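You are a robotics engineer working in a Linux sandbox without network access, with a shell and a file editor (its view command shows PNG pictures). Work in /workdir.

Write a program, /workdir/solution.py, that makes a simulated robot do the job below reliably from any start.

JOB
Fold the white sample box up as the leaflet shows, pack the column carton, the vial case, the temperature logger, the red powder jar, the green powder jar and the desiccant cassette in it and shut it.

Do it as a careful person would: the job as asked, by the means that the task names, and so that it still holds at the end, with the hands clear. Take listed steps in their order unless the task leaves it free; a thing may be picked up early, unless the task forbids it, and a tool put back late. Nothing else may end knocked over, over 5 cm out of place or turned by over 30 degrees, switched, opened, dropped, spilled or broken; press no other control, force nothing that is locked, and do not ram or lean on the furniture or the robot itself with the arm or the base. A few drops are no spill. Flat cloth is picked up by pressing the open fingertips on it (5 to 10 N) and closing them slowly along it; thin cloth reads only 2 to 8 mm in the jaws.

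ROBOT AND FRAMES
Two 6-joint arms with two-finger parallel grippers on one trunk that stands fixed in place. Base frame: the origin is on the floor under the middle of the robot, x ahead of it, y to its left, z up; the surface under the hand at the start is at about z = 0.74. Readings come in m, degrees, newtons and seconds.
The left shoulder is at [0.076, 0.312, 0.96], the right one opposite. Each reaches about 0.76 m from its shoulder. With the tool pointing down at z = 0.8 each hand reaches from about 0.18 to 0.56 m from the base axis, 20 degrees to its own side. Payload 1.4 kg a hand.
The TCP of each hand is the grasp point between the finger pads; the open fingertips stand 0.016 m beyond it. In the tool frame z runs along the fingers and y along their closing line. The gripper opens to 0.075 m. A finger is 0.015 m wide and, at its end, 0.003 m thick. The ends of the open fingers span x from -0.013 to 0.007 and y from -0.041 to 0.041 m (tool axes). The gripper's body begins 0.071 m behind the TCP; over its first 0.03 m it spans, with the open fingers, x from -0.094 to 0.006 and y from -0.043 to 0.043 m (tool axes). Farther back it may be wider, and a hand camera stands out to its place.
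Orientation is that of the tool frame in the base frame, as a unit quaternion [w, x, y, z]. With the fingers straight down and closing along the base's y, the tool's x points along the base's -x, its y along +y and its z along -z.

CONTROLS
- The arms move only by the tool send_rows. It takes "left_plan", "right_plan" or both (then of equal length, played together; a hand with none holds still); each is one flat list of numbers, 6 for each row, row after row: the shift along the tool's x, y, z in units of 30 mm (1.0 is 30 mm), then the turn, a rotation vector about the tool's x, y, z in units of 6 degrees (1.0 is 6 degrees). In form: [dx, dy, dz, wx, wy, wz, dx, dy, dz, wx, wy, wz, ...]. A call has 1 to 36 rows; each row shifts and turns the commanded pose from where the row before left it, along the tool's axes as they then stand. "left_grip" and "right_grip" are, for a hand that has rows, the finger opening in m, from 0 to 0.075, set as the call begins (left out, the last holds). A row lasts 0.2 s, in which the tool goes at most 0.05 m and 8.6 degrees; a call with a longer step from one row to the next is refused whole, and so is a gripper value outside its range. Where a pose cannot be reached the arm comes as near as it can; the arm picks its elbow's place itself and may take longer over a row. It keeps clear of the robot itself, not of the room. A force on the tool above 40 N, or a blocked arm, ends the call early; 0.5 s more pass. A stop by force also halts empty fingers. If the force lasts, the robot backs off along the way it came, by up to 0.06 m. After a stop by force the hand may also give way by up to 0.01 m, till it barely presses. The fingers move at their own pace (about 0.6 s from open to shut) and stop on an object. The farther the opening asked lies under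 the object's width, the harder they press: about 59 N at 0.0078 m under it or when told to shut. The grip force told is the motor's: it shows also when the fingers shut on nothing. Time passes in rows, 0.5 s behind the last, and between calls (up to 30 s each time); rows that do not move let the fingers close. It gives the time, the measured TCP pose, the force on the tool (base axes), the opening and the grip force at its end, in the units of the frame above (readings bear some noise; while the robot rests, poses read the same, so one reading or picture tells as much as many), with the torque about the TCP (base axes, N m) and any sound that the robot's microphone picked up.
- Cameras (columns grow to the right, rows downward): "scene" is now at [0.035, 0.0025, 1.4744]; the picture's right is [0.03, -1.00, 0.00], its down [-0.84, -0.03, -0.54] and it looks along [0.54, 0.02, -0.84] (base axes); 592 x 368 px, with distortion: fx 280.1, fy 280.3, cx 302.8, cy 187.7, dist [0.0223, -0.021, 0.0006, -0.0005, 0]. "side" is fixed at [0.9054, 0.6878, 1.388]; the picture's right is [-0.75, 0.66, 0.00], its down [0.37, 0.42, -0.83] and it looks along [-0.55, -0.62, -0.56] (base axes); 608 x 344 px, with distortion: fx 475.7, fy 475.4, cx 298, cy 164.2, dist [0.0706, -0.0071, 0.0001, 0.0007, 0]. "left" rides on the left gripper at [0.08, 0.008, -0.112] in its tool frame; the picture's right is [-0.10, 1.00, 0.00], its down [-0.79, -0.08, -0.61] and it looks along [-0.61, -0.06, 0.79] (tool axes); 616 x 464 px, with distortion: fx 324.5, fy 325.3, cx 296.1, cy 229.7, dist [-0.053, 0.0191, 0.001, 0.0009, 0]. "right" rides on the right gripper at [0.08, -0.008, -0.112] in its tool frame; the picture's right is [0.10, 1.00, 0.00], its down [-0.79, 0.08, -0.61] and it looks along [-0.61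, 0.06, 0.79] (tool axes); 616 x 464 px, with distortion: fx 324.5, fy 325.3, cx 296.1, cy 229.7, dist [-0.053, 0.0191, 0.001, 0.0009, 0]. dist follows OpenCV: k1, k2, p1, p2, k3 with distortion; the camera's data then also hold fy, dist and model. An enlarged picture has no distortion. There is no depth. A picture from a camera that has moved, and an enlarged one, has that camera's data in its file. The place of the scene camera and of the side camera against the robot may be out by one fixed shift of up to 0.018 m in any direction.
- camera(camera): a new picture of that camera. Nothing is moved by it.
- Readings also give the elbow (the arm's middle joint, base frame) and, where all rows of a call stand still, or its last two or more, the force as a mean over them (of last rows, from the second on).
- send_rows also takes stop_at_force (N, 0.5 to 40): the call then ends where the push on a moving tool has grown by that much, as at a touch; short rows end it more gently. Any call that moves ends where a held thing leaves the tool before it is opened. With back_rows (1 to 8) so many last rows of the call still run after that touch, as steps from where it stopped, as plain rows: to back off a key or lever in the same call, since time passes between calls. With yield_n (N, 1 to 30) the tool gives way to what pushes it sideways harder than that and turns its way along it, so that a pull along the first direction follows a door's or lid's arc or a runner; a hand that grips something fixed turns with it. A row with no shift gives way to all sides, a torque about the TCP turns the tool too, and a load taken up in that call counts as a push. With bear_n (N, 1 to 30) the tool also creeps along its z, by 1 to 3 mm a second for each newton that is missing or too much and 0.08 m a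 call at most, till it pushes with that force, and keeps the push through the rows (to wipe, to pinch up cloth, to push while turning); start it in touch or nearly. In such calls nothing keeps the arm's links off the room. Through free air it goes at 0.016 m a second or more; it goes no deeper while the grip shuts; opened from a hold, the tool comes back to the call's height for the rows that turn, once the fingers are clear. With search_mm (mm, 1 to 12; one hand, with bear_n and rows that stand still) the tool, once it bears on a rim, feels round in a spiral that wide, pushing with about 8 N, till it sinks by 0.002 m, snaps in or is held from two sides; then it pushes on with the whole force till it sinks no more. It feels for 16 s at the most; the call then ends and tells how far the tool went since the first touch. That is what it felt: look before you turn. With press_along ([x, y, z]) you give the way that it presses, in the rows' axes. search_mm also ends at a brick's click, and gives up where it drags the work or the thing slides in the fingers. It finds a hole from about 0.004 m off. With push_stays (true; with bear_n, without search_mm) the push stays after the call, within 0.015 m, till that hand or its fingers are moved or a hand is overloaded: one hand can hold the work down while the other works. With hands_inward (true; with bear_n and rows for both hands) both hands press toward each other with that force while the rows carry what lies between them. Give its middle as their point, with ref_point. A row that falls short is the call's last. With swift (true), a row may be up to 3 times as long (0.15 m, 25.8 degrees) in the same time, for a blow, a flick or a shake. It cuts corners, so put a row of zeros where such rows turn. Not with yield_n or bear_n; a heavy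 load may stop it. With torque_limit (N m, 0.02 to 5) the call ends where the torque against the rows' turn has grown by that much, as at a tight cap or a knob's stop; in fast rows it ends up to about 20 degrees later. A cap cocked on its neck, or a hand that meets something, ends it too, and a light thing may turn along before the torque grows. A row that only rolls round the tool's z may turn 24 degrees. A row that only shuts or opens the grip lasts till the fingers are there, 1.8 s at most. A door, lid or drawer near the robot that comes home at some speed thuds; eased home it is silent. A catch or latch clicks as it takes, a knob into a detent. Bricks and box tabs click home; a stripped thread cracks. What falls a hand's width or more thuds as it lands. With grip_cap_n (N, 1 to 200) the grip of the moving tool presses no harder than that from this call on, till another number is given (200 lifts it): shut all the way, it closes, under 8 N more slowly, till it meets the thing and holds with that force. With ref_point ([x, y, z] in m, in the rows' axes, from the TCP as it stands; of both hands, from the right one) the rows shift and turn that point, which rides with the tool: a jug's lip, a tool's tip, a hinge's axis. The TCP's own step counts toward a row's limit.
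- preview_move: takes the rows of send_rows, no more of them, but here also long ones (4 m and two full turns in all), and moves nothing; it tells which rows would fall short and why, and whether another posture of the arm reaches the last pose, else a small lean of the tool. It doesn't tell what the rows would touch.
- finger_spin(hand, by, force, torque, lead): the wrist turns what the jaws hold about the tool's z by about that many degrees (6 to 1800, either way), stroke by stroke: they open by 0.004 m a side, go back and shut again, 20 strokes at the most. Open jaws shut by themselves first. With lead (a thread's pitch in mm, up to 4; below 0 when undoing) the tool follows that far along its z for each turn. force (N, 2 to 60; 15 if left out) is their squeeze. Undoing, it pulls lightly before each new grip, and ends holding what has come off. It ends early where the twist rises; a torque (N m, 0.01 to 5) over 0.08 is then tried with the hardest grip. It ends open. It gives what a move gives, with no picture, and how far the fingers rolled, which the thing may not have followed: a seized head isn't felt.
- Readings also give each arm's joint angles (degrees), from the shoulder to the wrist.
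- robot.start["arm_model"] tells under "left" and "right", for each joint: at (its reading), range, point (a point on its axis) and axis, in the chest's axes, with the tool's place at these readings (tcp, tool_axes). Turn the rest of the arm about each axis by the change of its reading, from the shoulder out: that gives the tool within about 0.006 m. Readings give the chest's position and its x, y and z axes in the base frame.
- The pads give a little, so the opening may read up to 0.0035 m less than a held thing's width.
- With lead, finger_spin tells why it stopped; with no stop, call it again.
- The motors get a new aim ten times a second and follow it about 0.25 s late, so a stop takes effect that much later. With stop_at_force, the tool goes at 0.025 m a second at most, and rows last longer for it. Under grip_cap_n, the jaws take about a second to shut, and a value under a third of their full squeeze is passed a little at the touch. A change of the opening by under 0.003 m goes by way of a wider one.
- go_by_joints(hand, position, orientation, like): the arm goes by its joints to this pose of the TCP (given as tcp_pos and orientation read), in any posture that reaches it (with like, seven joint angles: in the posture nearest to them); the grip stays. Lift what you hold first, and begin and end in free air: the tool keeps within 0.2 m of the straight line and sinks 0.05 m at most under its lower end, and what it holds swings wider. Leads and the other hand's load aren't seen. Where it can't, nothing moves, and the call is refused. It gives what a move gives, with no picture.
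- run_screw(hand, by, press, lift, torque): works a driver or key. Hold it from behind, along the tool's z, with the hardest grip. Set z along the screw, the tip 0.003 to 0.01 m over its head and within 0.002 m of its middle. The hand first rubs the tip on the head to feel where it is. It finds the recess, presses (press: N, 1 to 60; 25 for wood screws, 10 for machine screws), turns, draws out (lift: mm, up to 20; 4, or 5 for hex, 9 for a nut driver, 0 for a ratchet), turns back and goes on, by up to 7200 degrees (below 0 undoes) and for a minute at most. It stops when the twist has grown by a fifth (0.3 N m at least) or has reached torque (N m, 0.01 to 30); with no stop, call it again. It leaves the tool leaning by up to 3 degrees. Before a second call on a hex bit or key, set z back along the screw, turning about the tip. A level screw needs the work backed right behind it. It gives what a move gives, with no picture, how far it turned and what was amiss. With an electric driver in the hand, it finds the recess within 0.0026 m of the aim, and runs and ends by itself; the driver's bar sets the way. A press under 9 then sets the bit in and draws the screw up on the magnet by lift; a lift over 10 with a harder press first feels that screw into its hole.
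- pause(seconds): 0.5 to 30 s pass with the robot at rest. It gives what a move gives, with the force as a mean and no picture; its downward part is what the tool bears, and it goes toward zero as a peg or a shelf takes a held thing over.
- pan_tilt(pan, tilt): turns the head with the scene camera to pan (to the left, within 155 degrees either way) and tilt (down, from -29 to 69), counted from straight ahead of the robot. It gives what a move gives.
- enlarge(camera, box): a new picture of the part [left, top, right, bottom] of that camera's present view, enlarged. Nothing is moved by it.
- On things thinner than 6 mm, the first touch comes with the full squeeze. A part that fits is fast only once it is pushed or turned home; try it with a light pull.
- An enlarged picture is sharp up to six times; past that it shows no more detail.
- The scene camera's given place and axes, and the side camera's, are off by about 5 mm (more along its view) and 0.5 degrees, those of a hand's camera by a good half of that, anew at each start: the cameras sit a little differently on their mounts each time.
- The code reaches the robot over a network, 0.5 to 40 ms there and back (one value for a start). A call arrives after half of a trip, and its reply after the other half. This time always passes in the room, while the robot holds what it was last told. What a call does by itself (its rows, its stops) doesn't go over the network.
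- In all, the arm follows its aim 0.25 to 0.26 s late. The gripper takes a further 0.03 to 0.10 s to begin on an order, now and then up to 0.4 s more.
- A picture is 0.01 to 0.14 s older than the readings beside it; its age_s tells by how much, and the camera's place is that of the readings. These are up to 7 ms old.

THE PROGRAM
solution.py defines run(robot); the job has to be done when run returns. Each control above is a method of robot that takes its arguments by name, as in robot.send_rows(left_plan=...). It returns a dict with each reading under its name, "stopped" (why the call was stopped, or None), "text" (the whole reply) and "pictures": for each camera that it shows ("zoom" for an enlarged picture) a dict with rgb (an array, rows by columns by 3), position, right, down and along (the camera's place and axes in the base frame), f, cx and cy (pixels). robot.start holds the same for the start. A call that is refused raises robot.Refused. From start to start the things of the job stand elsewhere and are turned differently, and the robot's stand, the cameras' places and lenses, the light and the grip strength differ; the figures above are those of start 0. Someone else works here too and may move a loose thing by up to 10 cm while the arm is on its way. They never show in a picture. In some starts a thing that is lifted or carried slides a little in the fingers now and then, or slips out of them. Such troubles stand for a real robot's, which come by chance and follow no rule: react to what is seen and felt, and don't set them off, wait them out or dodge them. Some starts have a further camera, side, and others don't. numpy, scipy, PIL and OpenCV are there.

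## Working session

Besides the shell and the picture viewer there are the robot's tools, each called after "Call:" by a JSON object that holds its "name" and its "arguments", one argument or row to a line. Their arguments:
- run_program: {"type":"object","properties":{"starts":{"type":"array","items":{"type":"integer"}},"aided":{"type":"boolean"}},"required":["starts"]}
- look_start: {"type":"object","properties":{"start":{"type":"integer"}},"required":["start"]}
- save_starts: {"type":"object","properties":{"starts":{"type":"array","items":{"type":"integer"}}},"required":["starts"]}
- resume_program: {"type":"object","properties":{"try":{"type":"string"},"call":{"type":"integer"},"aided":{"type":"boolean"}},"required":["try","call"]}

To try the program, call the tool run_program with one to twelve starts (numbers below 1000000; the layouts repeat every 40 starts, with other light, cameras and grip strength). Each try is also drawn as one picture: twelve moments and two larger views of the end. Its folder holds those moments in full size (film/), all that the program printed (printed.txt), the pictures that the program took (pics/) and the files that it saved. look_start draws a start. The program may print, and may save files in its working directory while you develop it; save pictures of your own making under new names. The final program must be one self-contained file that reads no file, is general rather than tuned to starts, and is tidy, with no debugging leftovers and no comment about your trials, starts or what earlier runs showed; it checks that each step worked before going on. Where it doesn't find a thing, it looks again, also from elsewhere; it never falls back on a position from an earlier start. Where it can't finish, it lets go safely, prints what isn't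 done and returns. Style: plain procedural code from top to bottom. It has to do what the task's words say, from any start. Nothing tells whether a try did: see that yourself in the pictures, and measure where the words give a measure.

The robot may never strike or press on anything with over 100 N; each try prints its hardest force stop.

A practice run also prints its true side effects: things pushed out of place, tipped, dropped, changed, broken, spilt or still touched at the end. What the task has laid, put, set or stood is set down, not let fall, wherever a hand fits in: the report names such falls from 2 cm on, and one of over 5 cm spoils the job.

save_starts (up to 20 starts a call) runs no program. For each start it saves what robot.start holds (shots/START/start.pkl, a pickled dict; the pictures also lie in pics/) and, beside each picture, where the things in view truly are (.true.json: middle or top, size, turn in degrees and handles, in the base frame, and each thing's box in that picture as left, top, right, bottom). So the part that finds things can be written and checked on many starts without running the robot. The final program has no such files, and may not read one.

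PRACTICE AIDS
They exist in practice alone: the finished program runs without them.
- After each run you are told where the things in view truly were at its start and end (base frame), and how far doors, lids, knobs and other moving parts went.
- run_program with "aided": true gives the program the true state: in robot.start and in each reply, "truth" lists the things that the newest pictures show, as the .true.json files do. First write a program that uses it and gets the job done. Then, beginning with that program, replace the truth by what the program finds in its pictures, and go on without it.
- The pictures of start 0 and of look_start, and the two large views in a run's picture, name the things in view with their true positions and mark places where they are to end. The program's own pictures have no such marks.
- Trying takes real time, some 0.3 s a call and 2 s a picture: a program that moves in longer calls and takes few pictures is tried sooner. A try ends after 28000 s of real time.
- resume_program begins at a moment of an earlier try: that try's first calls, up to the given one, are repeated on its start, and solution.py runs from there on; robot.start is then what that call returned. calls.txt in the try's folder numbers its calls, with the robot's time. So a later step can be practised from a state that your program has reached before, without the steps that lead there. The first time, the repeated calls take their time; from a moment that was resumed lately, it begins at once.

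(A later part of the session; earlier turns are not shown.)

```bash
cd /workdir && cat src/a_core.py src/b_move.py
```

```text
import cv2
import numpy as np
from scipy.ndimage import map_coordinates
from scipy.optimize import least_squares
from scipy.spatial.distance import cdist
from scipy.spatial.transform import Rotation

# ---------------------------------------------------------------- geometry
# Lengths are in mm and angles in degrees. A pose is a pair (position, rotation matrix).

X, Y, Z = np.eye(3)
DOWN = np.diag([-1.0, 1.0, -1.0])
TABLE = 740.0


def vec(*values):
    return np.array(values, float)


def norm(v):
    return float(np.linalg.norm(v))


def unit(v):
    return np.asarray(v, float) / np.linalg.norm(v)


def sin(deg):
    return np.sin(np.radians(deg))


def cos(deg):
    return np.cos(np.radians(deg))


def atan2(y, x):
    return np.degrees(np.arctan2(y, x))


def turn(rotvec):
    """Rotation matrix of a rotation vector in degrees."""
    return cv2.Rodrigues(np.radians(np.asarray(rotvec, float)))[0]


def rotvec(R):
    return np.degrees(Rotation.from_matrix(R).as_rotvec())


def compose(a, b):
    return a[0] + a[1] @ b[0], a[1] @ b[1]


def invert(a):
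    return -a[1].T @ a[0], a[1].T


def blend(a, b, t):
    return a[0] + (b[0] - a[0]) * t, a[1] @ turn(rotvec(a[1].T @ b[1]) * t)


# ---------------------------------------------------------------- arm model

HANDS = ('left', 'right')
MIRROR = {'left': -1, 'right': 1}
ARM_BASE = {'left': vec(60, 300, 960.1), 'right': vec(60, -300, 960.1)}
UPPER_ARM, FOREARM, FOREARM_BEND, WRIST = 264.0, 252.7, 13.75, 74.0
WRIST_TO_TCP = vec(44.5, 0, 166.4)
JOINT_RANGE = np.array([[-148, 173], [-88, 118], [2, 175], [-88, 88], [2, 178], [-118, 118]], float)
JOINT_GIVE = vec(0, 0.04, -0.04, 0.65, 0.35, 0)       # degrees per N m, not seen by the encoders
JOINT_STIFFNESS = vec(75, 75, 75, 11, 11, 11)          # N m per radian
JOINT_LAG = vec(0.15, 0.6, 0.45, 0.2, 0.35, 0.28)     # degrees that friction keeps a joint short of its aim


def chain(hand, q):
    """The tool's pose, and a point and the axis of each joint."""
    s = MIRROR[hand]
    R1 = turn(Z * s * q[0])
    shoulder = ARM_BASE[hand] + R1 @ X * 20
    elbow = shoulder + R1 @ vec(sin(q[1]), 0, cos(q[1])) * UPPER_ARM
    slope = q[1] + q[2] - FOREARM_BEND
    knuckle = elbow + R1 @ vec(sin(slope), 0, cos(slope)) * FOREARM
    R4 = R1 @ turn(Y * (q[1] + q[2] + q[3]))
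    wrist = knuckle + R4 @ Z * WRIST
    R5 = R4 @ turn(X * s * (q[4] - 90))
    R = R5 @ turn(Z * s * q[5])
    points = np.array([ARM_BASE[hand], shoulder, elbow, knuckle, wrist, wrist])
    axes = np.array([s * Z, R1 @ Y, R1 @ Y, R1 @ Y, s * R4 @ X, s * R5 @ Z])
    return (wrist + R @ WRIST_TO_TCP, R), points, axes


def forward(hand, q):
    return chain(hand, q)[0]


def joint_room(q):
    return min((q - JOINT_RANGE[:, 0]).min(), (JOINT_RANGE[:, 1] - q).min())


def inverse(hand, pose):
    """Joint angles for a pose, and the margin left to the joints' ends and to the full stretch."""
    p, R = pose
    s = MIRROR[hand]
    w = p - R @ WRIST_TO_TCP - ARM_BASE[hand]
    swing = atan2(w[1], w[0])
    M = turn(-Z * swing) @ R
    pitch = atan2(M[0, 2], M[2, 2]) % 360
    side = -np.degrees(np.arcsin(np.clip(M[1, 2], -1, 1)))
    N = (turn(Y * pitch) @ turn(X * side)).T @ M
    out = np.hypot(w[0], w[1]) - 20 - WRIST * sin(pitch)
    up = w[2] - WRIST * cos(pitch)
    span = np.hypot(out, up)
    bend = np.degrees(np.arccos(np.clip((span ** 2 - UPPER_ARM ** 2 - FOREARM ** 2) / (2 * UPPER_ARM * FOREARM), -1, 1)))
    q2 = atan2(out, up) - atan2(FOREARM * sin(bend), UPPER_ARM + FOREARM * cos(bend))
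    q3 = bend + FOREARM_BEND
    q = vec(s * swing, q2, q3, pitch - q2 - q3, 90 + s * side, s * atan2(N[1, 0], N[0, 0]))
    return q, min(joint_room(q), UPPER_ARM + FOREARM - span)


def sag(hand, q):
    """How far the arm's own weight bends each joint beyond its reading."""
    (p, R), points, axes = chain(hand, q)
    masses = vec(0, 1.25, 0.85, 0.46, 0.35, 0.75)
    middles = np.vstack([(points[:4] + points[1:5]) / 2, points[4], points[4] + R @ vec(5, 0, 80)])
    levers = np.triu(np.ones((6, 6))) * masses @ middles - np.cumsum(masses[::-1])[::-1, None] * points
    return JOINT_GIVE * 0.00981 * (levers[:, 0] * axes[:, 1] - levers[:, 1] * axes[:, 0])


# ---------------------------------------------------------------- moving

class Trouble(Exception):
    """A step can't be done."""


TIP = vec(0, 0, 16)
PLATE = vec(-200, -450, 835), vec(164, 450, 880)      # the robot's base plate
ALONG_LINKS = np.array([np.interp(np.arange(4), (t - 1, t, t + 1), (0, 1, 0)) for t in np.r_[0.2:1:0.2, 1:2:1 / 6, 2:3.1:0.5]])
state = {}      # what the program knows of the robot and of the box


def reading(hand):
    reply = state['reply']
    w, x, y, z = reply[hand + '_orientation']
    return np.array(reply[hand + '_tcp_pos']) * 1000, Rotation.from_quat([x, y, z, w]).as_matrix()


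def to_true(hand, pose):
    q = inverse(hand, pose)[0]
    p, R = forward(hand, q + state['offsets'][hand] + sag(hand, q))
    return p + state['base_error'][hand], R


def to_read(hand, pose):
    q = inverse(hand, (pose[0] - state['base_error'][hand], pose[1]))[0] - state['offsets'][hand]
    return forward(hand, q - sag(hand, q))


def effort(hand):
    """The torque that each joint exerts beyond its friction."""
    lag = inverse(hand, state['command'][hand])[0] - inverse(hand, reading(hand))[0]
    return np.radians(lag - np.clip(lag, -JOINT_LAG, JOINT_LAG)) * JOINT_STIFFNESS


def where(hand):
    """Where the tool truly is."""
    return to_true(hand, forward(hand, inverse(hand, reading(hand))[0] - JOINT_GIVE * effort(hand)))


def aim(hand):
    """Where the tool has been told to be."""
    return to_true(hand, state['command'][hand])


def opening(hand):
    return state['reply'][hand + '_opening'] * 1000


def force(hand):
    return np.array(state['reply'][hand + '_ft_force'])


def reachable(hand, poses, margin=3):
    return all(min(inverse(hand, pose)[1], inverse(hand, to_read(hand, pose))[1]) > margin for pose in poses)


def arm_spheres(hand, pose, width):
    """Spheres (x, y, z, radius) that cover a hand and its arm."""
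    (p, R), joints, axes = chain(hand, inverse(hand, pose)[0])
    wide = max(width / 2 + 26, 46) - 25
    own = [(x, s * y, z, r) for s in (-1, 1) for x, y, z, r in ((-3, width / 2 + 2, 6, 12), (-20, width / 2 + 3, -35, 26), (-69, wide, -82, 27), (-18, wide, -82, 27))]
    own = np.array(own + [(-44.5, 0, -130, 45), (78, 0, -115, 24)])
    own[:, :3] = p + own[:, :3] @ R.T
    links = np.full((len(ALONG_LINKS) + 1, 4), 42.0)
    links[:-1, :3] = ALONG_LINKS @ joints[1:5]
    links[-1, :3] = joints[4] - axes[4] * MIRROR[hand] * 55
    return np.vstack([own, links])


def clearance(hand, pose, width, theirs):
    """The gap between an arm and the plate, the spheres of the other arm or the end of the work area."""
    own = arm_spheres(hand, pose, width)
    arms = cdist(own[:, :3], theirs[:, :3]) - own[:, 3:] - theirs[:, 3]
    plate = np.linalg.norm(own[:, :3] - own[:, :3].clip(*PLATE), axis=1) - own[:, 3]
    return min(arms.min(), plate.min(), (own[:, 1] - own[:, 3]).min() - state['right end'] + 10)


def least(margins):
    """The least of some margins, or the first one that is well below zero."""
    lowest = np.inf
    for margin in margins:
        lowest = min(lowest, margin)
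        if lowest < -15:
            break
    return lowest


def room(hand, poses, width=75, other=None):
    """The least margin along some poses: to the joints' ends, to the full stretch and to the robot itself."""
    name = HANDS[1 - HANDS.index(hand)]
    theirs = arm_spheres(name, reading(name) if other is None else other, opening(name))

    def margin(pose):
        q, free = inverse(hand, (pose[0] - state['base_error'][hand], pose[1]))
        return free if free < -15 else min(free, joint_room(q - state['offsets'][hand]), clearance(hand, pose, width, theirs))

    return least(margin(pose) for pose in poses)


def first_fit(options, margin, enough=15):
    """The first option whose margin is enough, or else the one with the most."""
    best = None
    for option in options:
        value = margin(option)
        if best is None or value > best[0]:
            best = value, option
        if value >= enough:
            break
    return best[1]


def cut_rows(plans):
    """Lists of poses, one for each hand, as rows of poses by hand; a step that is too long for a row is divided."""
    rows = [{hand: state['command'][hand] for hand in plans}]
    for i in range(max(len(plan) for plan in plans.values())):
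        last, poses = rows[-1], {hand: plan[min(i, len(plan) - 1)] for hand, plan in plans.items()}
        parts = 1 + int(max(max(norm(p - last[hand][0]) / 49.9, norm(rotvec(last[hand][1].T @ R)) / 8.58) for hand, (p, R) in poses.items()))
        rows += [{hand: blend(last[hand], poses[hand], k / parts) for hand in plans} for k in range(1, parts)] + [poses]
    return rows


def send(plans, grips=None, **options):
    """Play lists of poses (as the motors read them), one list for each hand. False if the move was cut short."""
    rows = cut_rows(plans)
    for first in range(0, len(rows) - 1, 36):
        batch = rows[first:first + 37]
        args = {hand + '_grip': float(np.clip(width, 0, 75)) / 1000 for hand, width in (grips or {}).items() if width is not None}
        for hand in plans:
            steps = [compose(invert(before[hand]), after[hand]) for before, after in zip(batch, batch[1:])]
            args[hand + '_plan'] = [float(value) for p, R in steps for value in (*p / 30, *rotvec(R) / 6)]
        reply = state['reply'] = state['robot'].send_rows(**args, **options)
        state['command'].update(batch[-1])
        state['clicks'] += reply['text'].count('click')
        if reply['stopped'] or 'out of reach' in reply['text']:
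            for hand in HANDS if reply['stopped'] else plans:
                state['command'][hand] = reading(hand)
                state['push'][hand] = np.zeros(6)
                state['lost'][hand] = True
            return False
    return True


def plan(hand, poses, step=40, swivel=7.5, start=None):
    """Cut a way through true poses into rows of at most `step` mm and `swivel` degrees."""
    rows, last = [], start or aim(hand)
    for pose in poses:
        count = max(1, int(np.ceil(max(norm(pose[0] - last[0]) / step, norm(rotvec(last[1].T @ pose[1])) / swivel) - 1e-6)))
        rows += [to_read(hand, blend(last, pose, (i + 1) / count)) for i in range(count)]
        last = pose
    return rows


def move(hand, *poses, step=40, swivel=7.5, grip=None, rest=0, **options):
    rows = plan(hand, poses, step, swivel)
    return send({hand: rows + rows[-1:] * rest}, {hand: grip}, **options)


def shift(hand, by, **options):
    p, R = aim(hand)
    return move(hand, (p + by, R), **options)


def set_grip(hand, width, rows=3, **options):
    return send({hand: [state['command'][hand]] * rows}, {hand: width}, **options)


def regain(hand):
    """After a move that was cut short, give the arm an absolute aim again."""
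    if state['lost'][hand]:
        reply = state['reply']
        state['command'][hand] = reading(hand)
        try:
            state['reply'] = state['robot'].go_by_joints(hand=hand, position=reply[hand + '_tcp_pos'],
                                                         orientation=reply[hand + '_orientation'], like=reply[hand + '_joint angles'])
            state['lost'][hand] = False
        except state['robot'].Refused:
            pass


def by_joints(hand, pose, start=None, count=4):
    """Poses on the way to a pose, evenly spaced in the joints."""
    q0, q1 = inverse(hand, start or aim(hand))[0], inverse(hand, pose)[0]
    return [forward(hand, q0 + (q1 - q0) * i / count) for i in range(1, count)] + [pose]


def way_to(hand, pose):
    """Poses that lead to a pose, with a detour if the straight way comes near the robot itself."""
    start = aim(hand)
    middle, R = by_joints(hand, pose, count=2)[0]
    aside = -Y * MIRROR[hand]
    detours = [(middle + way * far, R) for far in (50, 100, 150) for way in (X, aside, unit(X + aside), Z, unit(X + Z))]
    ways = [by_joints(hand, pose, count=8)] + [by_joints(hand, via, count=5) + by_joints(hand, pose, via, 5) for via in detours]
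    enough = min(room(hand, [start, pose]), 20) - 2
    way = first_fit(ways, lambda way: room(hand, way), enough)
    return way[1::2] if way is ways[0] else way


def swing(hand, pose, **options):
    """Go to a pose through free air."""
    regain(hand)
    state['push'][hand] = np.zeros(6)
    return move(hand, *way_to(hand, pose), step=46, swivel=8.2, **options)


def arrive(hand, *poses, step=40, swivel=7.5, grip=None, within=1.2, tries=3):
    """Move through free air and end exactly at the last pose, leading each joint by its friction."""
    rows = plan(hand, poses, step, swivel)
    goal = inverse(hand, rows[-1])[0]
    now = inverse(hand, reading(hand))[0]
    lead = np.zeros(6)
    for row in rows:
        q = inverse(hand, row)[0]
        lead = np.where(np.abs(q - now) > 0.15, np.sign(q - now) * JOINT_LAG, lead)
        now = np.where(np.abs(q - now) > 0.15, q, now)
    if not send({hand: rows + [forward(hand, goal + lead)] * 2}, {hand: grip}):
        return False
    for _ in range(tries):
        p, R = where(hand)
        if norm(p - poses[-1][0]) < within and norm(rotvec(R.T @ poses[-1][1])) < within / 2:
            break
        miss = goal - inverse(hand, reading(hand))[0]
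        lead = np.where(np.abs(miss) < 0.1, lead, np.where(miss * lead > 0, lead + miss * 0.8, np.sign(miss) * JOINT_LAG * 0.7))
        if np.abs(miss).max() > 3 or not send({hand: [forward(hand, goal + lead.clip(-3 * JOINT_LAG, 3 * JOINT_LAG))] * 2}):
            return False
    return True


def wrench(R, push, point=TIP, torque=(0, 0, 0)):
    """A push (N) at a point of the tool, as a force and a torque (N m) about the TCP."""
    return np.concatenate([push, np.cross(R @ point / 1000, push) + torque])


def loaded(hand, pose, load):
    """The aim that makes the soft arm, held up at this pose, exert a wrench."""
    q = inverse(hand, pose)[0]
    (p, R), points, axes = chain(hand, q)
    torque = np.sum(axes * (np.cross((p - points) / 1000, load[:3]) + load[3:]), 1)
    return forward(hand, q + np.degrees(torque / JOINT_STIFFNESS) + JOINT_GIVE * torque)


def glide_rows(hand, poses, pushes=None, step=4, swivel=4):
    """Rows that follow poses closely and push on the way as given; each joint is led by its friction."""
    pushes = np.atleast_2d(np.zeros(3) if pushes is None else np.asarray(pushes, float))
    pushes = [push if len(push) == 6 else wrench(pose[1], push) for pose, push in zip(poses, np.broadcast_to(pushes, (len(poses), pushes.shape[1])))]
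    last, before, rows = where(hand), state['push'][hand], []
    lead = np.clip(inverse(hand, state['command'][hand])[0] - inverse(hand, reading(hand))[0], -JOINT_LAG, JOINT_LAG) * (norm(before) == 0)
    q = inverse(hand, last)[0]
    for pose, push in zip(poses, pushes):
        need = max(norm(pose[0] - last[0]) / step, norm(rotvec(last[1].T @ pose[1])) / swivel, norm(push - before) / 4)
        count = max(1, int(np.ceil(need - 1e-6)))
        for i in range(1, count + 1):
            here = blend(last, pose, i / count)
            change = inverse(hand, here)[0] - q
            q = q + change
            lead = np.clip(lead + 4 * change, -JOINT_LAG, JOINT_LAG)
            bearing = loaded(hand, here, before + (push - before) * i / count)
            rows.append(forward(hand, inverse(hand, bearing)[0] + lead))
        last, before = pose, push
    state['push'][hand] = np.array(before)
    return plan(hand, rows, step=max(step, 20) + 10)


def glide(hand, poses, pushes=None, step=4, swivel=4, grip=None, rest=1, trail=np.inf, **options):
    """Follow poses with a push. At the end the aim eases back to within `trail` mm of where the tool began."""
    rows = glide_rows(hand, poses, pushes, step, swivel)
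    rows += rows[-1:] * rest
    now, last = where(hand), to_true(hand, rows[-1])
    if norm(last[0] - now[0]) > trail:
        rows += plan(hand, [blend(now, last, trail / norm(last[0] - now[0]))], 30, start=last)
    return send({hand: rows}, {hand: grip}, **options)


def firmest(hand, pose, press):
    """As much of a downward press as a call may end with, for the soft arm must not trail its aim by too much."""
    give = norm(loaded(hand, pose, wrench(pose[1], -Z * press))[0] - pose[0]) / press
    return min(press, 48 / max(give - 3.3, 0.1))


def glide_both(poses, pushes, rest=2):
    """Glide with both hands at once; both arguments are dicts by hand."""
    rows = {hand: glide_rows(hand, poses[hand], pushes[hand]) for hand in HANDS}
    count = max(len(own) for own in rows.values())
    return send({hand: [own[i * len(own) // count] for i in range(count)] + own[-1:] * rest for hand, own in rows.items()})


def fingertips(pose):
    return pose[0] + pose[1] @ TIP


def raised(pose, by):
    return pose[0] + Z * by, pose[1]


def eased(hand, pose):
    """A pose, tilted about the fingertips if the wrist would be at the end of its range."""
    for _ in range(5):
        q = inverse(hand, pose)[0]
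        R = turn(-chain(hand, q)[2][3] * max(q[3] - 82, 0) * 0.5) @ pose[1]
        pose = pose[0] + (pose[1] - R) @ TIP, R
    return pose


def lift_off(hand, by=80, **options):
    pose = where(hand)
    glide(hand, [raised(pose, 2), eased(hand, raised(pose, by))], step=20, rest=0, **options)
    regain(hand)


def park_pose(hand, spin=0):
    return forward(hand, vec(-28, -20, 97, 68, 90, spin))


def park(*hands):
    """Swing hands out of the scene camera's view."""
    for _ in range(2):
        goals = {hand: park_pose(hand, np.clip(inverse(hand, where(hand))[0][5], -55, 80)) for hand in hands}
        hands = [hand for hand in hands if norm(where(hand)[0] - goals[hand][0]) > 40]
        for hand in hands:
            regain(hand)
            state['push'][hand] = np.zeros(6)
        if not hands or send({hand: plan(hand, way_to(hand, goals[hand]), 46, 8.2) for hand in hands}):
            break


def withdraw(hand, by=35):
    """Turn the whole arm outward about its base."""
    q = inverse(hand, aim(hand))[0]
    return move(hand, *by_joints(hand, forward(hand, q - vec(by, 0, 0, 0, 0, 0))))


def begin(robot):
    start = robot.start
    state.update(robot=robot, reply=start, offsets={}, base_error={}, mount={}, mount_error={}, command={}, push={}, lost={}, clicks=0)
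    for hand in HANDS:
        state['command'][hand] = p, _ = reading(hand)
        state['lost'][hand] = False
        state['push'][hand] = np.zeros(6)
        state['offsets'][hand] = np.zeros(6)
        state['base_error'][hand] = np.zeros(3)
        state['mount_error'][hand] = np.zeros(6)
        R = Rotation.from_matrix(np.array(start['arm_model'][hand]['tool_axes']).T).as_matrix()
        at, axes = given_pose(start['pictures'][hand])
        state['mount'][hand] = R.T @ (at - p), R.T @ axes
    state.update({'scene_error': np.zeros(6), 'right end': -np.inf})
```

```bash
cd /workdir && cat pk.py | head -30; ls runs/094_start32/pics | awk -F_ '$1>=655 && $1<=720' | grep png | tr '\n' ' '; ls runs/094_start38/looks | grep png; python pk.py runs/094_start32/pics/809_zoom.png runs/094_start32/pics/812_left.png runs/094_start38/looks/p0317_scene.png $(ls runs/094_start38/looks/p0317_side.png 2>/dev/null)
```

```text
import sys,cv2,numpy as np
ims=[]
for a in sys.argv[1:]:
    im=cv2.imread(a); im=cv2.resize(im,(760,int(760*im.shape[0]/im.shape[1]))); o=np.zeros((472,760,3),np.uint8); o[:min(472,im.shape[0])]=im[:472]; cv2.putText(o,a[5:],(5,15),0,0.5,(0,0,255),1); ims.append(o)
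while len(ims)%2: ims.append(ims[0]*0)
cv2.imwrite('v/a.png',np.vstack([np.hstack(ims[i:i+2]) for i in range(0,len(ims),2)]))
660_zoom.png 661_zoom.png 662_zoom.png 664_left.png 672_left.png 679_zoom.png 680_zoom.png 682_left.png 690_left.png 699_zoom.png 700_zoom.png 702_left.png 706_zoom.png 707_zoom.png 709_left.png 713_zoom.png 714_zoom.png 716_left.png p0318_scene.png
p0341_scene.png
p0364_scene.png
p0387_scene.png[ WARN:0@0.026] global loadsave.cpp:275 findDecoder imread_('runs/094_start38/looks/p0317_scene.png'): can't open/read file: check file path/integrity
Traceback (most recent call last):
  File "/workdir/pk.py", line 4, in <module>
    im=cv2.imread(a); im=cv2.resize(im,(760,int(760*im.shape[0]/im.shape[1]))); o=np.zeros((472,760,3),np.uint8); o[:min(472,im.shape[0])]=im[:472]; cv2.putText(o,a[5:],(5,15),0,0.5,(0,0,255),1); ims.append(o)
                                                    ^^^^^^^^
AttributeError: 'NoneType' object has no attribute 'shape'
```

View /workdir/v/a.png

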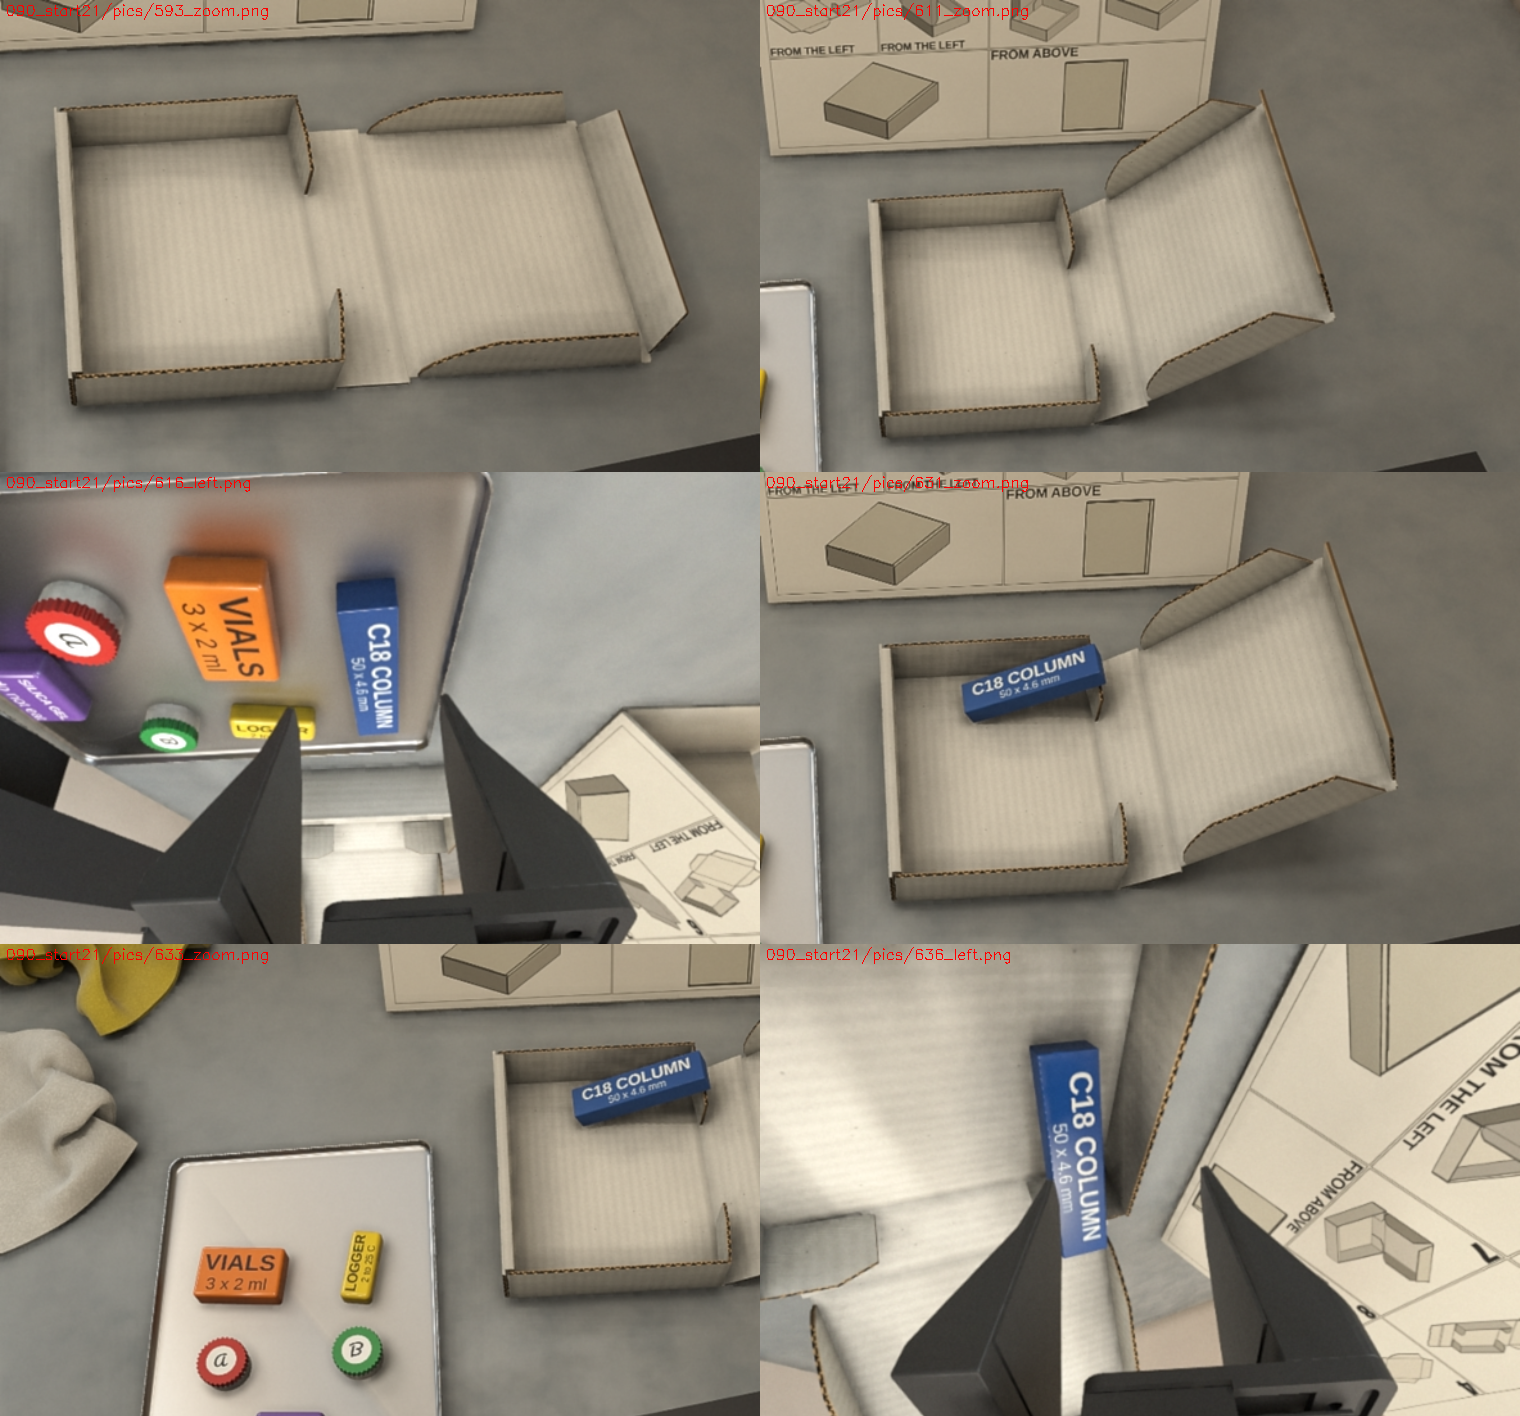

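```bash
cd /workdir && cat src/h_shift.py; head -12 runs/094_start38/log.txt | cut -c1-200; grep -h "out of reach" runs/09[04]_start*/log.txt | cut -c1-170 | sort | uniq -c | sort -rn | head -20; grep -c "out of reach" runs/09[04]_start*/log.txt
```

```text
# ---------------------------------------------------------------- moving the box to where a step has room

HANDY = vec(395, -200, 0)       # where both arms reach the box best


def wall_pose(name, side, height, place):
    """The tool astride a side wall, its fingertips `height` mm up the wall."""
    p, R = panel_pose(name, place, {name: max(state['angles'][name], 75)})
    _, point, out, _ = PANELS[name]
    up, inward = R @ out, R @ Z
    axes = np.array([np.cross(side * inward, -up), side * inward, -up]).T
    return p + R @ point + up * height - axes @ TIP, axes


def bottom_pose(spot, spin, height, place):
    """The open fingertips `height` mm over a spot of the box's bottom."""
    p, B = box_pose(place)
    R = B @ turn(Z * spin) @ DOWN
    return p + B @ vec(*spot, CARD + height) - R @ TIP, R


def best_hold(places):
    """A way to take the box along through some places: the poses above and along the way, whether a wall is gripped, and the margin."""
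    holds = [([wall_pose(side + ' wall', way, height, place) for height, place in [(95, places[0])] + [(26, place) for place in places]], True)
             for side in SIDES if state['angles'][side + ' wall'] > 60 for way in (1, -1)]
    if state['angles']['front wall'] < 20 and places[0][2] == places[-1][2]:
        holds += [([bottom_pose((x, -30), spin, height, place) for height, place in [(80, places[0])] + [(0, place) for place in places]], False)
                  for x in (0, -40, 40) for spin in (0, 45)]
    poses, gripped = first_fit(holds, lambda hold: room('right', hold[0], 40))
    return poses, gripped, room('right', poses, 40)


def places_to(goal):
    return [state['place'] + (goal - state['place']) * t for t in np.linspace(0, 1, 5)]


def shift_box(goal):
    """Slide the box to a new place, by a wall or with the fingertips pressed on its bottom."""
    (above, *way), gripped, _ = best_hold(places_to(goal))
    if gripped:
        if swing('right', above, grip=36, grip_cap_n=200) and arrive('right', way[0], step=20, within=2) and set_grip('right', 0, grip_cap_n=25):
            glide('right', way[1:], step=10, swivel=3)
        set_grip('right', 36, rows=2, grip_cap_n=200)
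    elif swing('right', above, grip=75, grip_cap_n=200) and glide('right', [raised(way[0], 8), way[0]], [np.zeros(3), -Z * 6], step=12):
        pull = unit(way[-1][0] - way[0][0]) * 3
        if glide('right', way[1:], -Z * 6 + pull, step=7):
            glide('right', way[-1:], -Z * 6 + pull + np.clip(way[-1][0] - where('right')[0], -25, 25) * vec(0.16, 0.16, 0), rest=3)
    lift_off('right', 75)
    look(expected=goal)


def box_free(place):
    """How far the box, at some place, is from the other things."""
    outlines = [panel_corners(name, place) for name in PANELS]
    points = np.vstack([a + (np.roll(a, 1, 0) - a) * t for a in outlines for t in (0, 0.25, 0.5, 0.75)])
    return free_round(points[points[:, 0] > state['table edge']])


def on_table(*points):
    """How far some points keep from the table's edge and from other things."""
    return min(np.min(np.array(points)[:, 0]) - state['table edge'] + 6, free_round(np.array(points)) + 6)


def footing(place):
    """How far the box's weight lies behind the table's edge."""
    p, B = box_pose(place)
    return min(p[0], (p + B @ vec(0, -75, 0))[0]) - state['table edge']


def can_shift(goal):
    way = places_to(goal)
    return min(box_free(place) for place in way[1:-1]) > min(box_free(way[0]), 4) - 2 and best_hold(way)[2] > -6


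def better_place(margin, present, enough):
    """The handiest place at which `margin()` is enough, or else the one with the most; None if no place beats the present margin."""
    now = state['place']

    def cost(place):
        return norm((place - now) * vec(1, 0.7, 3)) + 0.8 * norm((place - HANDY) * vec(1, 0.7, 4))

    flat = max(state['angles'][name] for name in SIDE_WALLS) <= 60
    places = [vec(x, y, angle) for x in range(320, 501, 12) for y in range(-368, 25, 28) for angle in ([now[2]] if flat else range(-24, 25, 8))]
    places = sorted((place for place in places if footing(place) > 50 and norm((place - now) * vec(1, 1, 3)) > 8), key=cost)
    best, most = None, -np.inf
    for place in places[:900]:
        if box_free(place) < 4:
            continue
        state['place'] = place
        value = margin()
        state['place'] = now
        worth = min(value, enough + 10) - 0.04 * max(cost(place) - cost(places[0]) - 60, 0)
        if value > present + 3 and worth > most and can_shift(place):
            best, most = place, worth
            if worth >= enough:
                break
    return best


def make_room(margin, needed=6, must=-25):
    """Move the box, if need be, to a place where `margin()` is good."""
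    for _ in range(4):
        present = min(margin(), 2 * (footing(state['place']) - 35))
        goal = better_place(margin, present, needed + 9) if present < needed else None
        if goal is None:
            break
        state['shifts'] += 1
        if state['shifts'] > 40:
            break
        shift_box(goal)
    if margin() < must:
        raise Trouble('no place was found where the arms reach the box')
CHECKPOINT s1_34 t 50.4
  shift from [ 337. -237.  -15.] to [ 368.  -228.   -15.2]
  look #41 t69  () [ 364. -230.  -15.] 0.50 
-- near wall lift side 1 a0 room 12 P25
     roll d3 o54 r16 f28 g11  
     roll d-0 o50 r34 f27 g9  
  look #54 t93 nS=18 () [ 362. -229.  -15.] 0.48 
-- near wall tip_ side 1 a18 room 17 P25
     roll d15 o61 r15 f24 g9  
     roll d14 o55 r30 f24 g8  
  look #66 t118 nS=33 () [ 362. -228.  -15.] 0.42 
-- near wall tip_ side 1 a33 room 16 P25
      1   #447 TEXT ['right hand out of reach, approached as far as the arm can: row 2 (row 2: joint 6 at its end (1 is at the shoulder); short by 0.013 m and 1.0 degrees)']
      1   #446 TEXT ['right hand out of reach, approached as far as the arm can: row 12 (row 12: joint 6 at its end (1 is at the shoulder); short by 0.016 m and 4.0 degrees)']
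      1   #430 TEXT ["right hand out of reach, approached as far as the arm can: row 7 (row 7: the arm would meet the robot's body; short by 0.005 m and 0.0 degrees)"]
      1   #386 TEXT ["left hand out of reach, approached as far as the arm can: row 1 (row 1: the arm would meet the robot's body; short by 0.011 m and 2.0 degrees)"]
      1   #381 TEXT ['right hand out of reach, approached as far as the arm can: row 9 (row 9: joint 4 at its end (1 is at the shoulder); short by 0.03 m and 4.0 degrees)']
      1   #363 TEXT ["left hand out of reach, approached as far as the arm can: row 1 (row 1: the arm would meet the robot's body; short by 0.014 m and 2.0 degrees)"]
      1   #340 TEXT ["left hand out of reach, approached as far as the arm can: row 1 (row 1: the arm would meet the robot's body; short by 0.011 m and 2.0 degrees)"]
      1   #317 TEXT ["left hand out of reach, approached as far as the arm can: row 1 (row 1: the arm would meet the robot's body; short by 0.003 m and 0.0 degrees)"]
      1   #184 TEXT ["right hand out of reach, approached as far as the arm can: row 3 (row 3: the arm would meet the robot's body; short by 0.01 m and 1.0 degrees)"]
runs/090_start20/log.txt:0
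runs/090_start21/log.txt:0
runs/090_start22/log.txt:0
runs/090_start23/log.txt:0
runs/090_start24/log.txt:1
runs/090_start25/log.txt:0
runs/090_start26/log.txt:0
runs/090_start27/log.txt:0
runs/090_start28/log.txt:1
runs/090_start29/log.txt:0
runs/090_start30/log.txt:0
runs/090_start31/log.txt:0
runs/094_start32/log.txt:3
runs/094_start33/log.txt:0
runs/094_start34/log.txt:0
runs/094_start35/log.txt:0
runs/094_start36/log.txt:0
runs/094_start37/log.txt:0
runs/094_start38/log.txt:4
runs/094_start39/log.txt:0
runs/094_start40/log.txt:0
runs/094_start41/log.txt:0
runs/094_start42/log.txt:0
runs/094_start43/log.txt:0
```

```bash
cd /workdir && python pk.py runs/094_start32/pics/809_zoom.png runs/094_start32/pics/812_left.png runs/094_start32/pics/679_zoom.png runs/094_start32/pics/682_left.png runs/094_start38/looks/p0318_scene.png runs/094_start32/pics/808_zoom.png; sed -n '/CHECKPOINT s3/,/CHECKPOINT s5/p' runs/094_start32/log.txt | cut -c1-150 | grep -v "roll d" | tail -60
```

```text
CHECKPOINT front388 t 797.3
  shift from [ 444. -196.   -0.] to [ 428. -200.  -16.]
  look #398 t821  () [ 431. -201.  -15.] 0.34 
#406 stand 86 True d38.1 o54.0 r31.1 g0  
  glance #407 [ 430. -201.  -15.] 
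#409 upright True d37.5 o57.0 r31.5 g0  
#412 goal 78,52 at -88,64,51 roll26 F [ 0. -1. -2.] o46 g0  
#413 goal 78,43 at -88,65,39 roll26 F [ 0. -0. -4.] o46 g1  
#414 goal 81,34 at -86,70,33 roll26 F [-0.  3. -5.] o46 g2  
#415 goal 86,26 at -86,72,30 roll26 F [ 1.  5. -5.] o46 g3  
#416 goal 94,22 at -86,73,30 roll23 F [ 1.  6. -8.] o46 g3  
#417 goal 87,24 at -85,76,25 roll16 F [ 0.  5. -7.] o29 g2  
#418 goal 83,25 at -84,83,23 roll10 F [ 0.  2. -5.] o10 g54  
#420 goal 84,34 at -75,82,27 roll3 F [-1.  0. -2.] o8 g54  
#421 goal 85,32 at -84,82,23 roll0 F [ 0. -0. -2.] o22 g2  
#422 goal 85,14 at -89,86,4 roll-1 F [ 0. -0. -4.] o22 g2  
#423 goal 84,15 at -88,89,4 roll-2 F [ 0. -1. -4.] o8 g54  
  glance #425 [ 440. -190.  -15.] 
#429 press [84. 84. 56.] f11 
  #430 TEXT ['heard: click, click']
#430 press [80. 79. 53.] f32 
  look #437 t904 F=89 T=88 I=94 () [ 440. -192.  -14.] 0.33 
CHECKPOINT s4_437 t 904.1
  shift from [ 440. -192.  -14.] to [ 452. -200.    8.]
  look #445 t929  () [ 447. -198.    8.] 0.32 
-- near wing lift side 1 a0 room -2 P25
  #446 TEXT ['right hand out of reach, approached as far as the arm can: row 12 (row 12: joint 6 at its end (1 is at the shoulder); short by 0.016 m a
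  #447 TEXT ['right hand out of reach, approached as far as the arm can: row 2 (row 2: joint 6 at its end (1 is at the shoulder); short by 0.013 m and
  look #450 t940 nW=-3 () [ 447. -198.    8.] 0.32 
-- near wing lift side -1 a-3 room -2 P25
  look #463 t967 nW=28 () [ 446. -198.    7.] 0.32 
  shift from [ 446. -198.    7.] to [ 464. -172.   -8.]
  look #474 t992  () [ 461. -174.   -8.] 0.32 
-- near wing tip_ side -1 a28 room 5 P25
     tip_ d26 o24 r30 f22 g0  
  look #487 t1019 nW=68 () [ 462. -173.   -8.] 0.32 
-- near wing over side -1 a68 room -0 P25
     bend d47 o49 r30 f21 g0  
     bend d45 o37 r31 f23 g0  
     bend d45 o28 r25 f18 g0  
     bend d45 o25 r20 f20 g0  
  look #499 t1046 nW=94 () [ 462. -174.   -8.] 0.33 
-- far wing lift side 1 a0 room 5 P25
  look #512 t1072 fW=20 () [ 462. -174.   -7.] 0.32 
-- far wing tip_ side 1 a20 room 4 P25
  look #524 t1097 fW=32 () [ 451. -167.  -10.] 0.34 
-- far wing tip_ side 1 a32 room 11 P25
     tip_ d33 o26 r30 f13 g2  
  look #537 t1124 fW=72 () [ 452. -167.  -10.] 0.33 
-- far wing over side 1 a72 room 12 P25
     bend d58 o55 r27 f20 g0  
     bend d58 o43 r26 f18 g0  
     bend d57 o35 r21 f19 g0  
     bend d58 o31 r16 f18 g0  
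  look #549 t1151 fW=94 () [ 451. -167.  -11.] 0.33 
-- lid flap lift side -1 a0 room 23 P25
  look #562 t1175 LF=12 () [ 451. -168.  -11.] 0.33 
-- lid flap lift side -1 a12 room 23 P25
  look #575 t1198 LF=72 () [ 451. -170.  -11.] 0.34 
CHECKPOINT s5_575 t 1198.0
```

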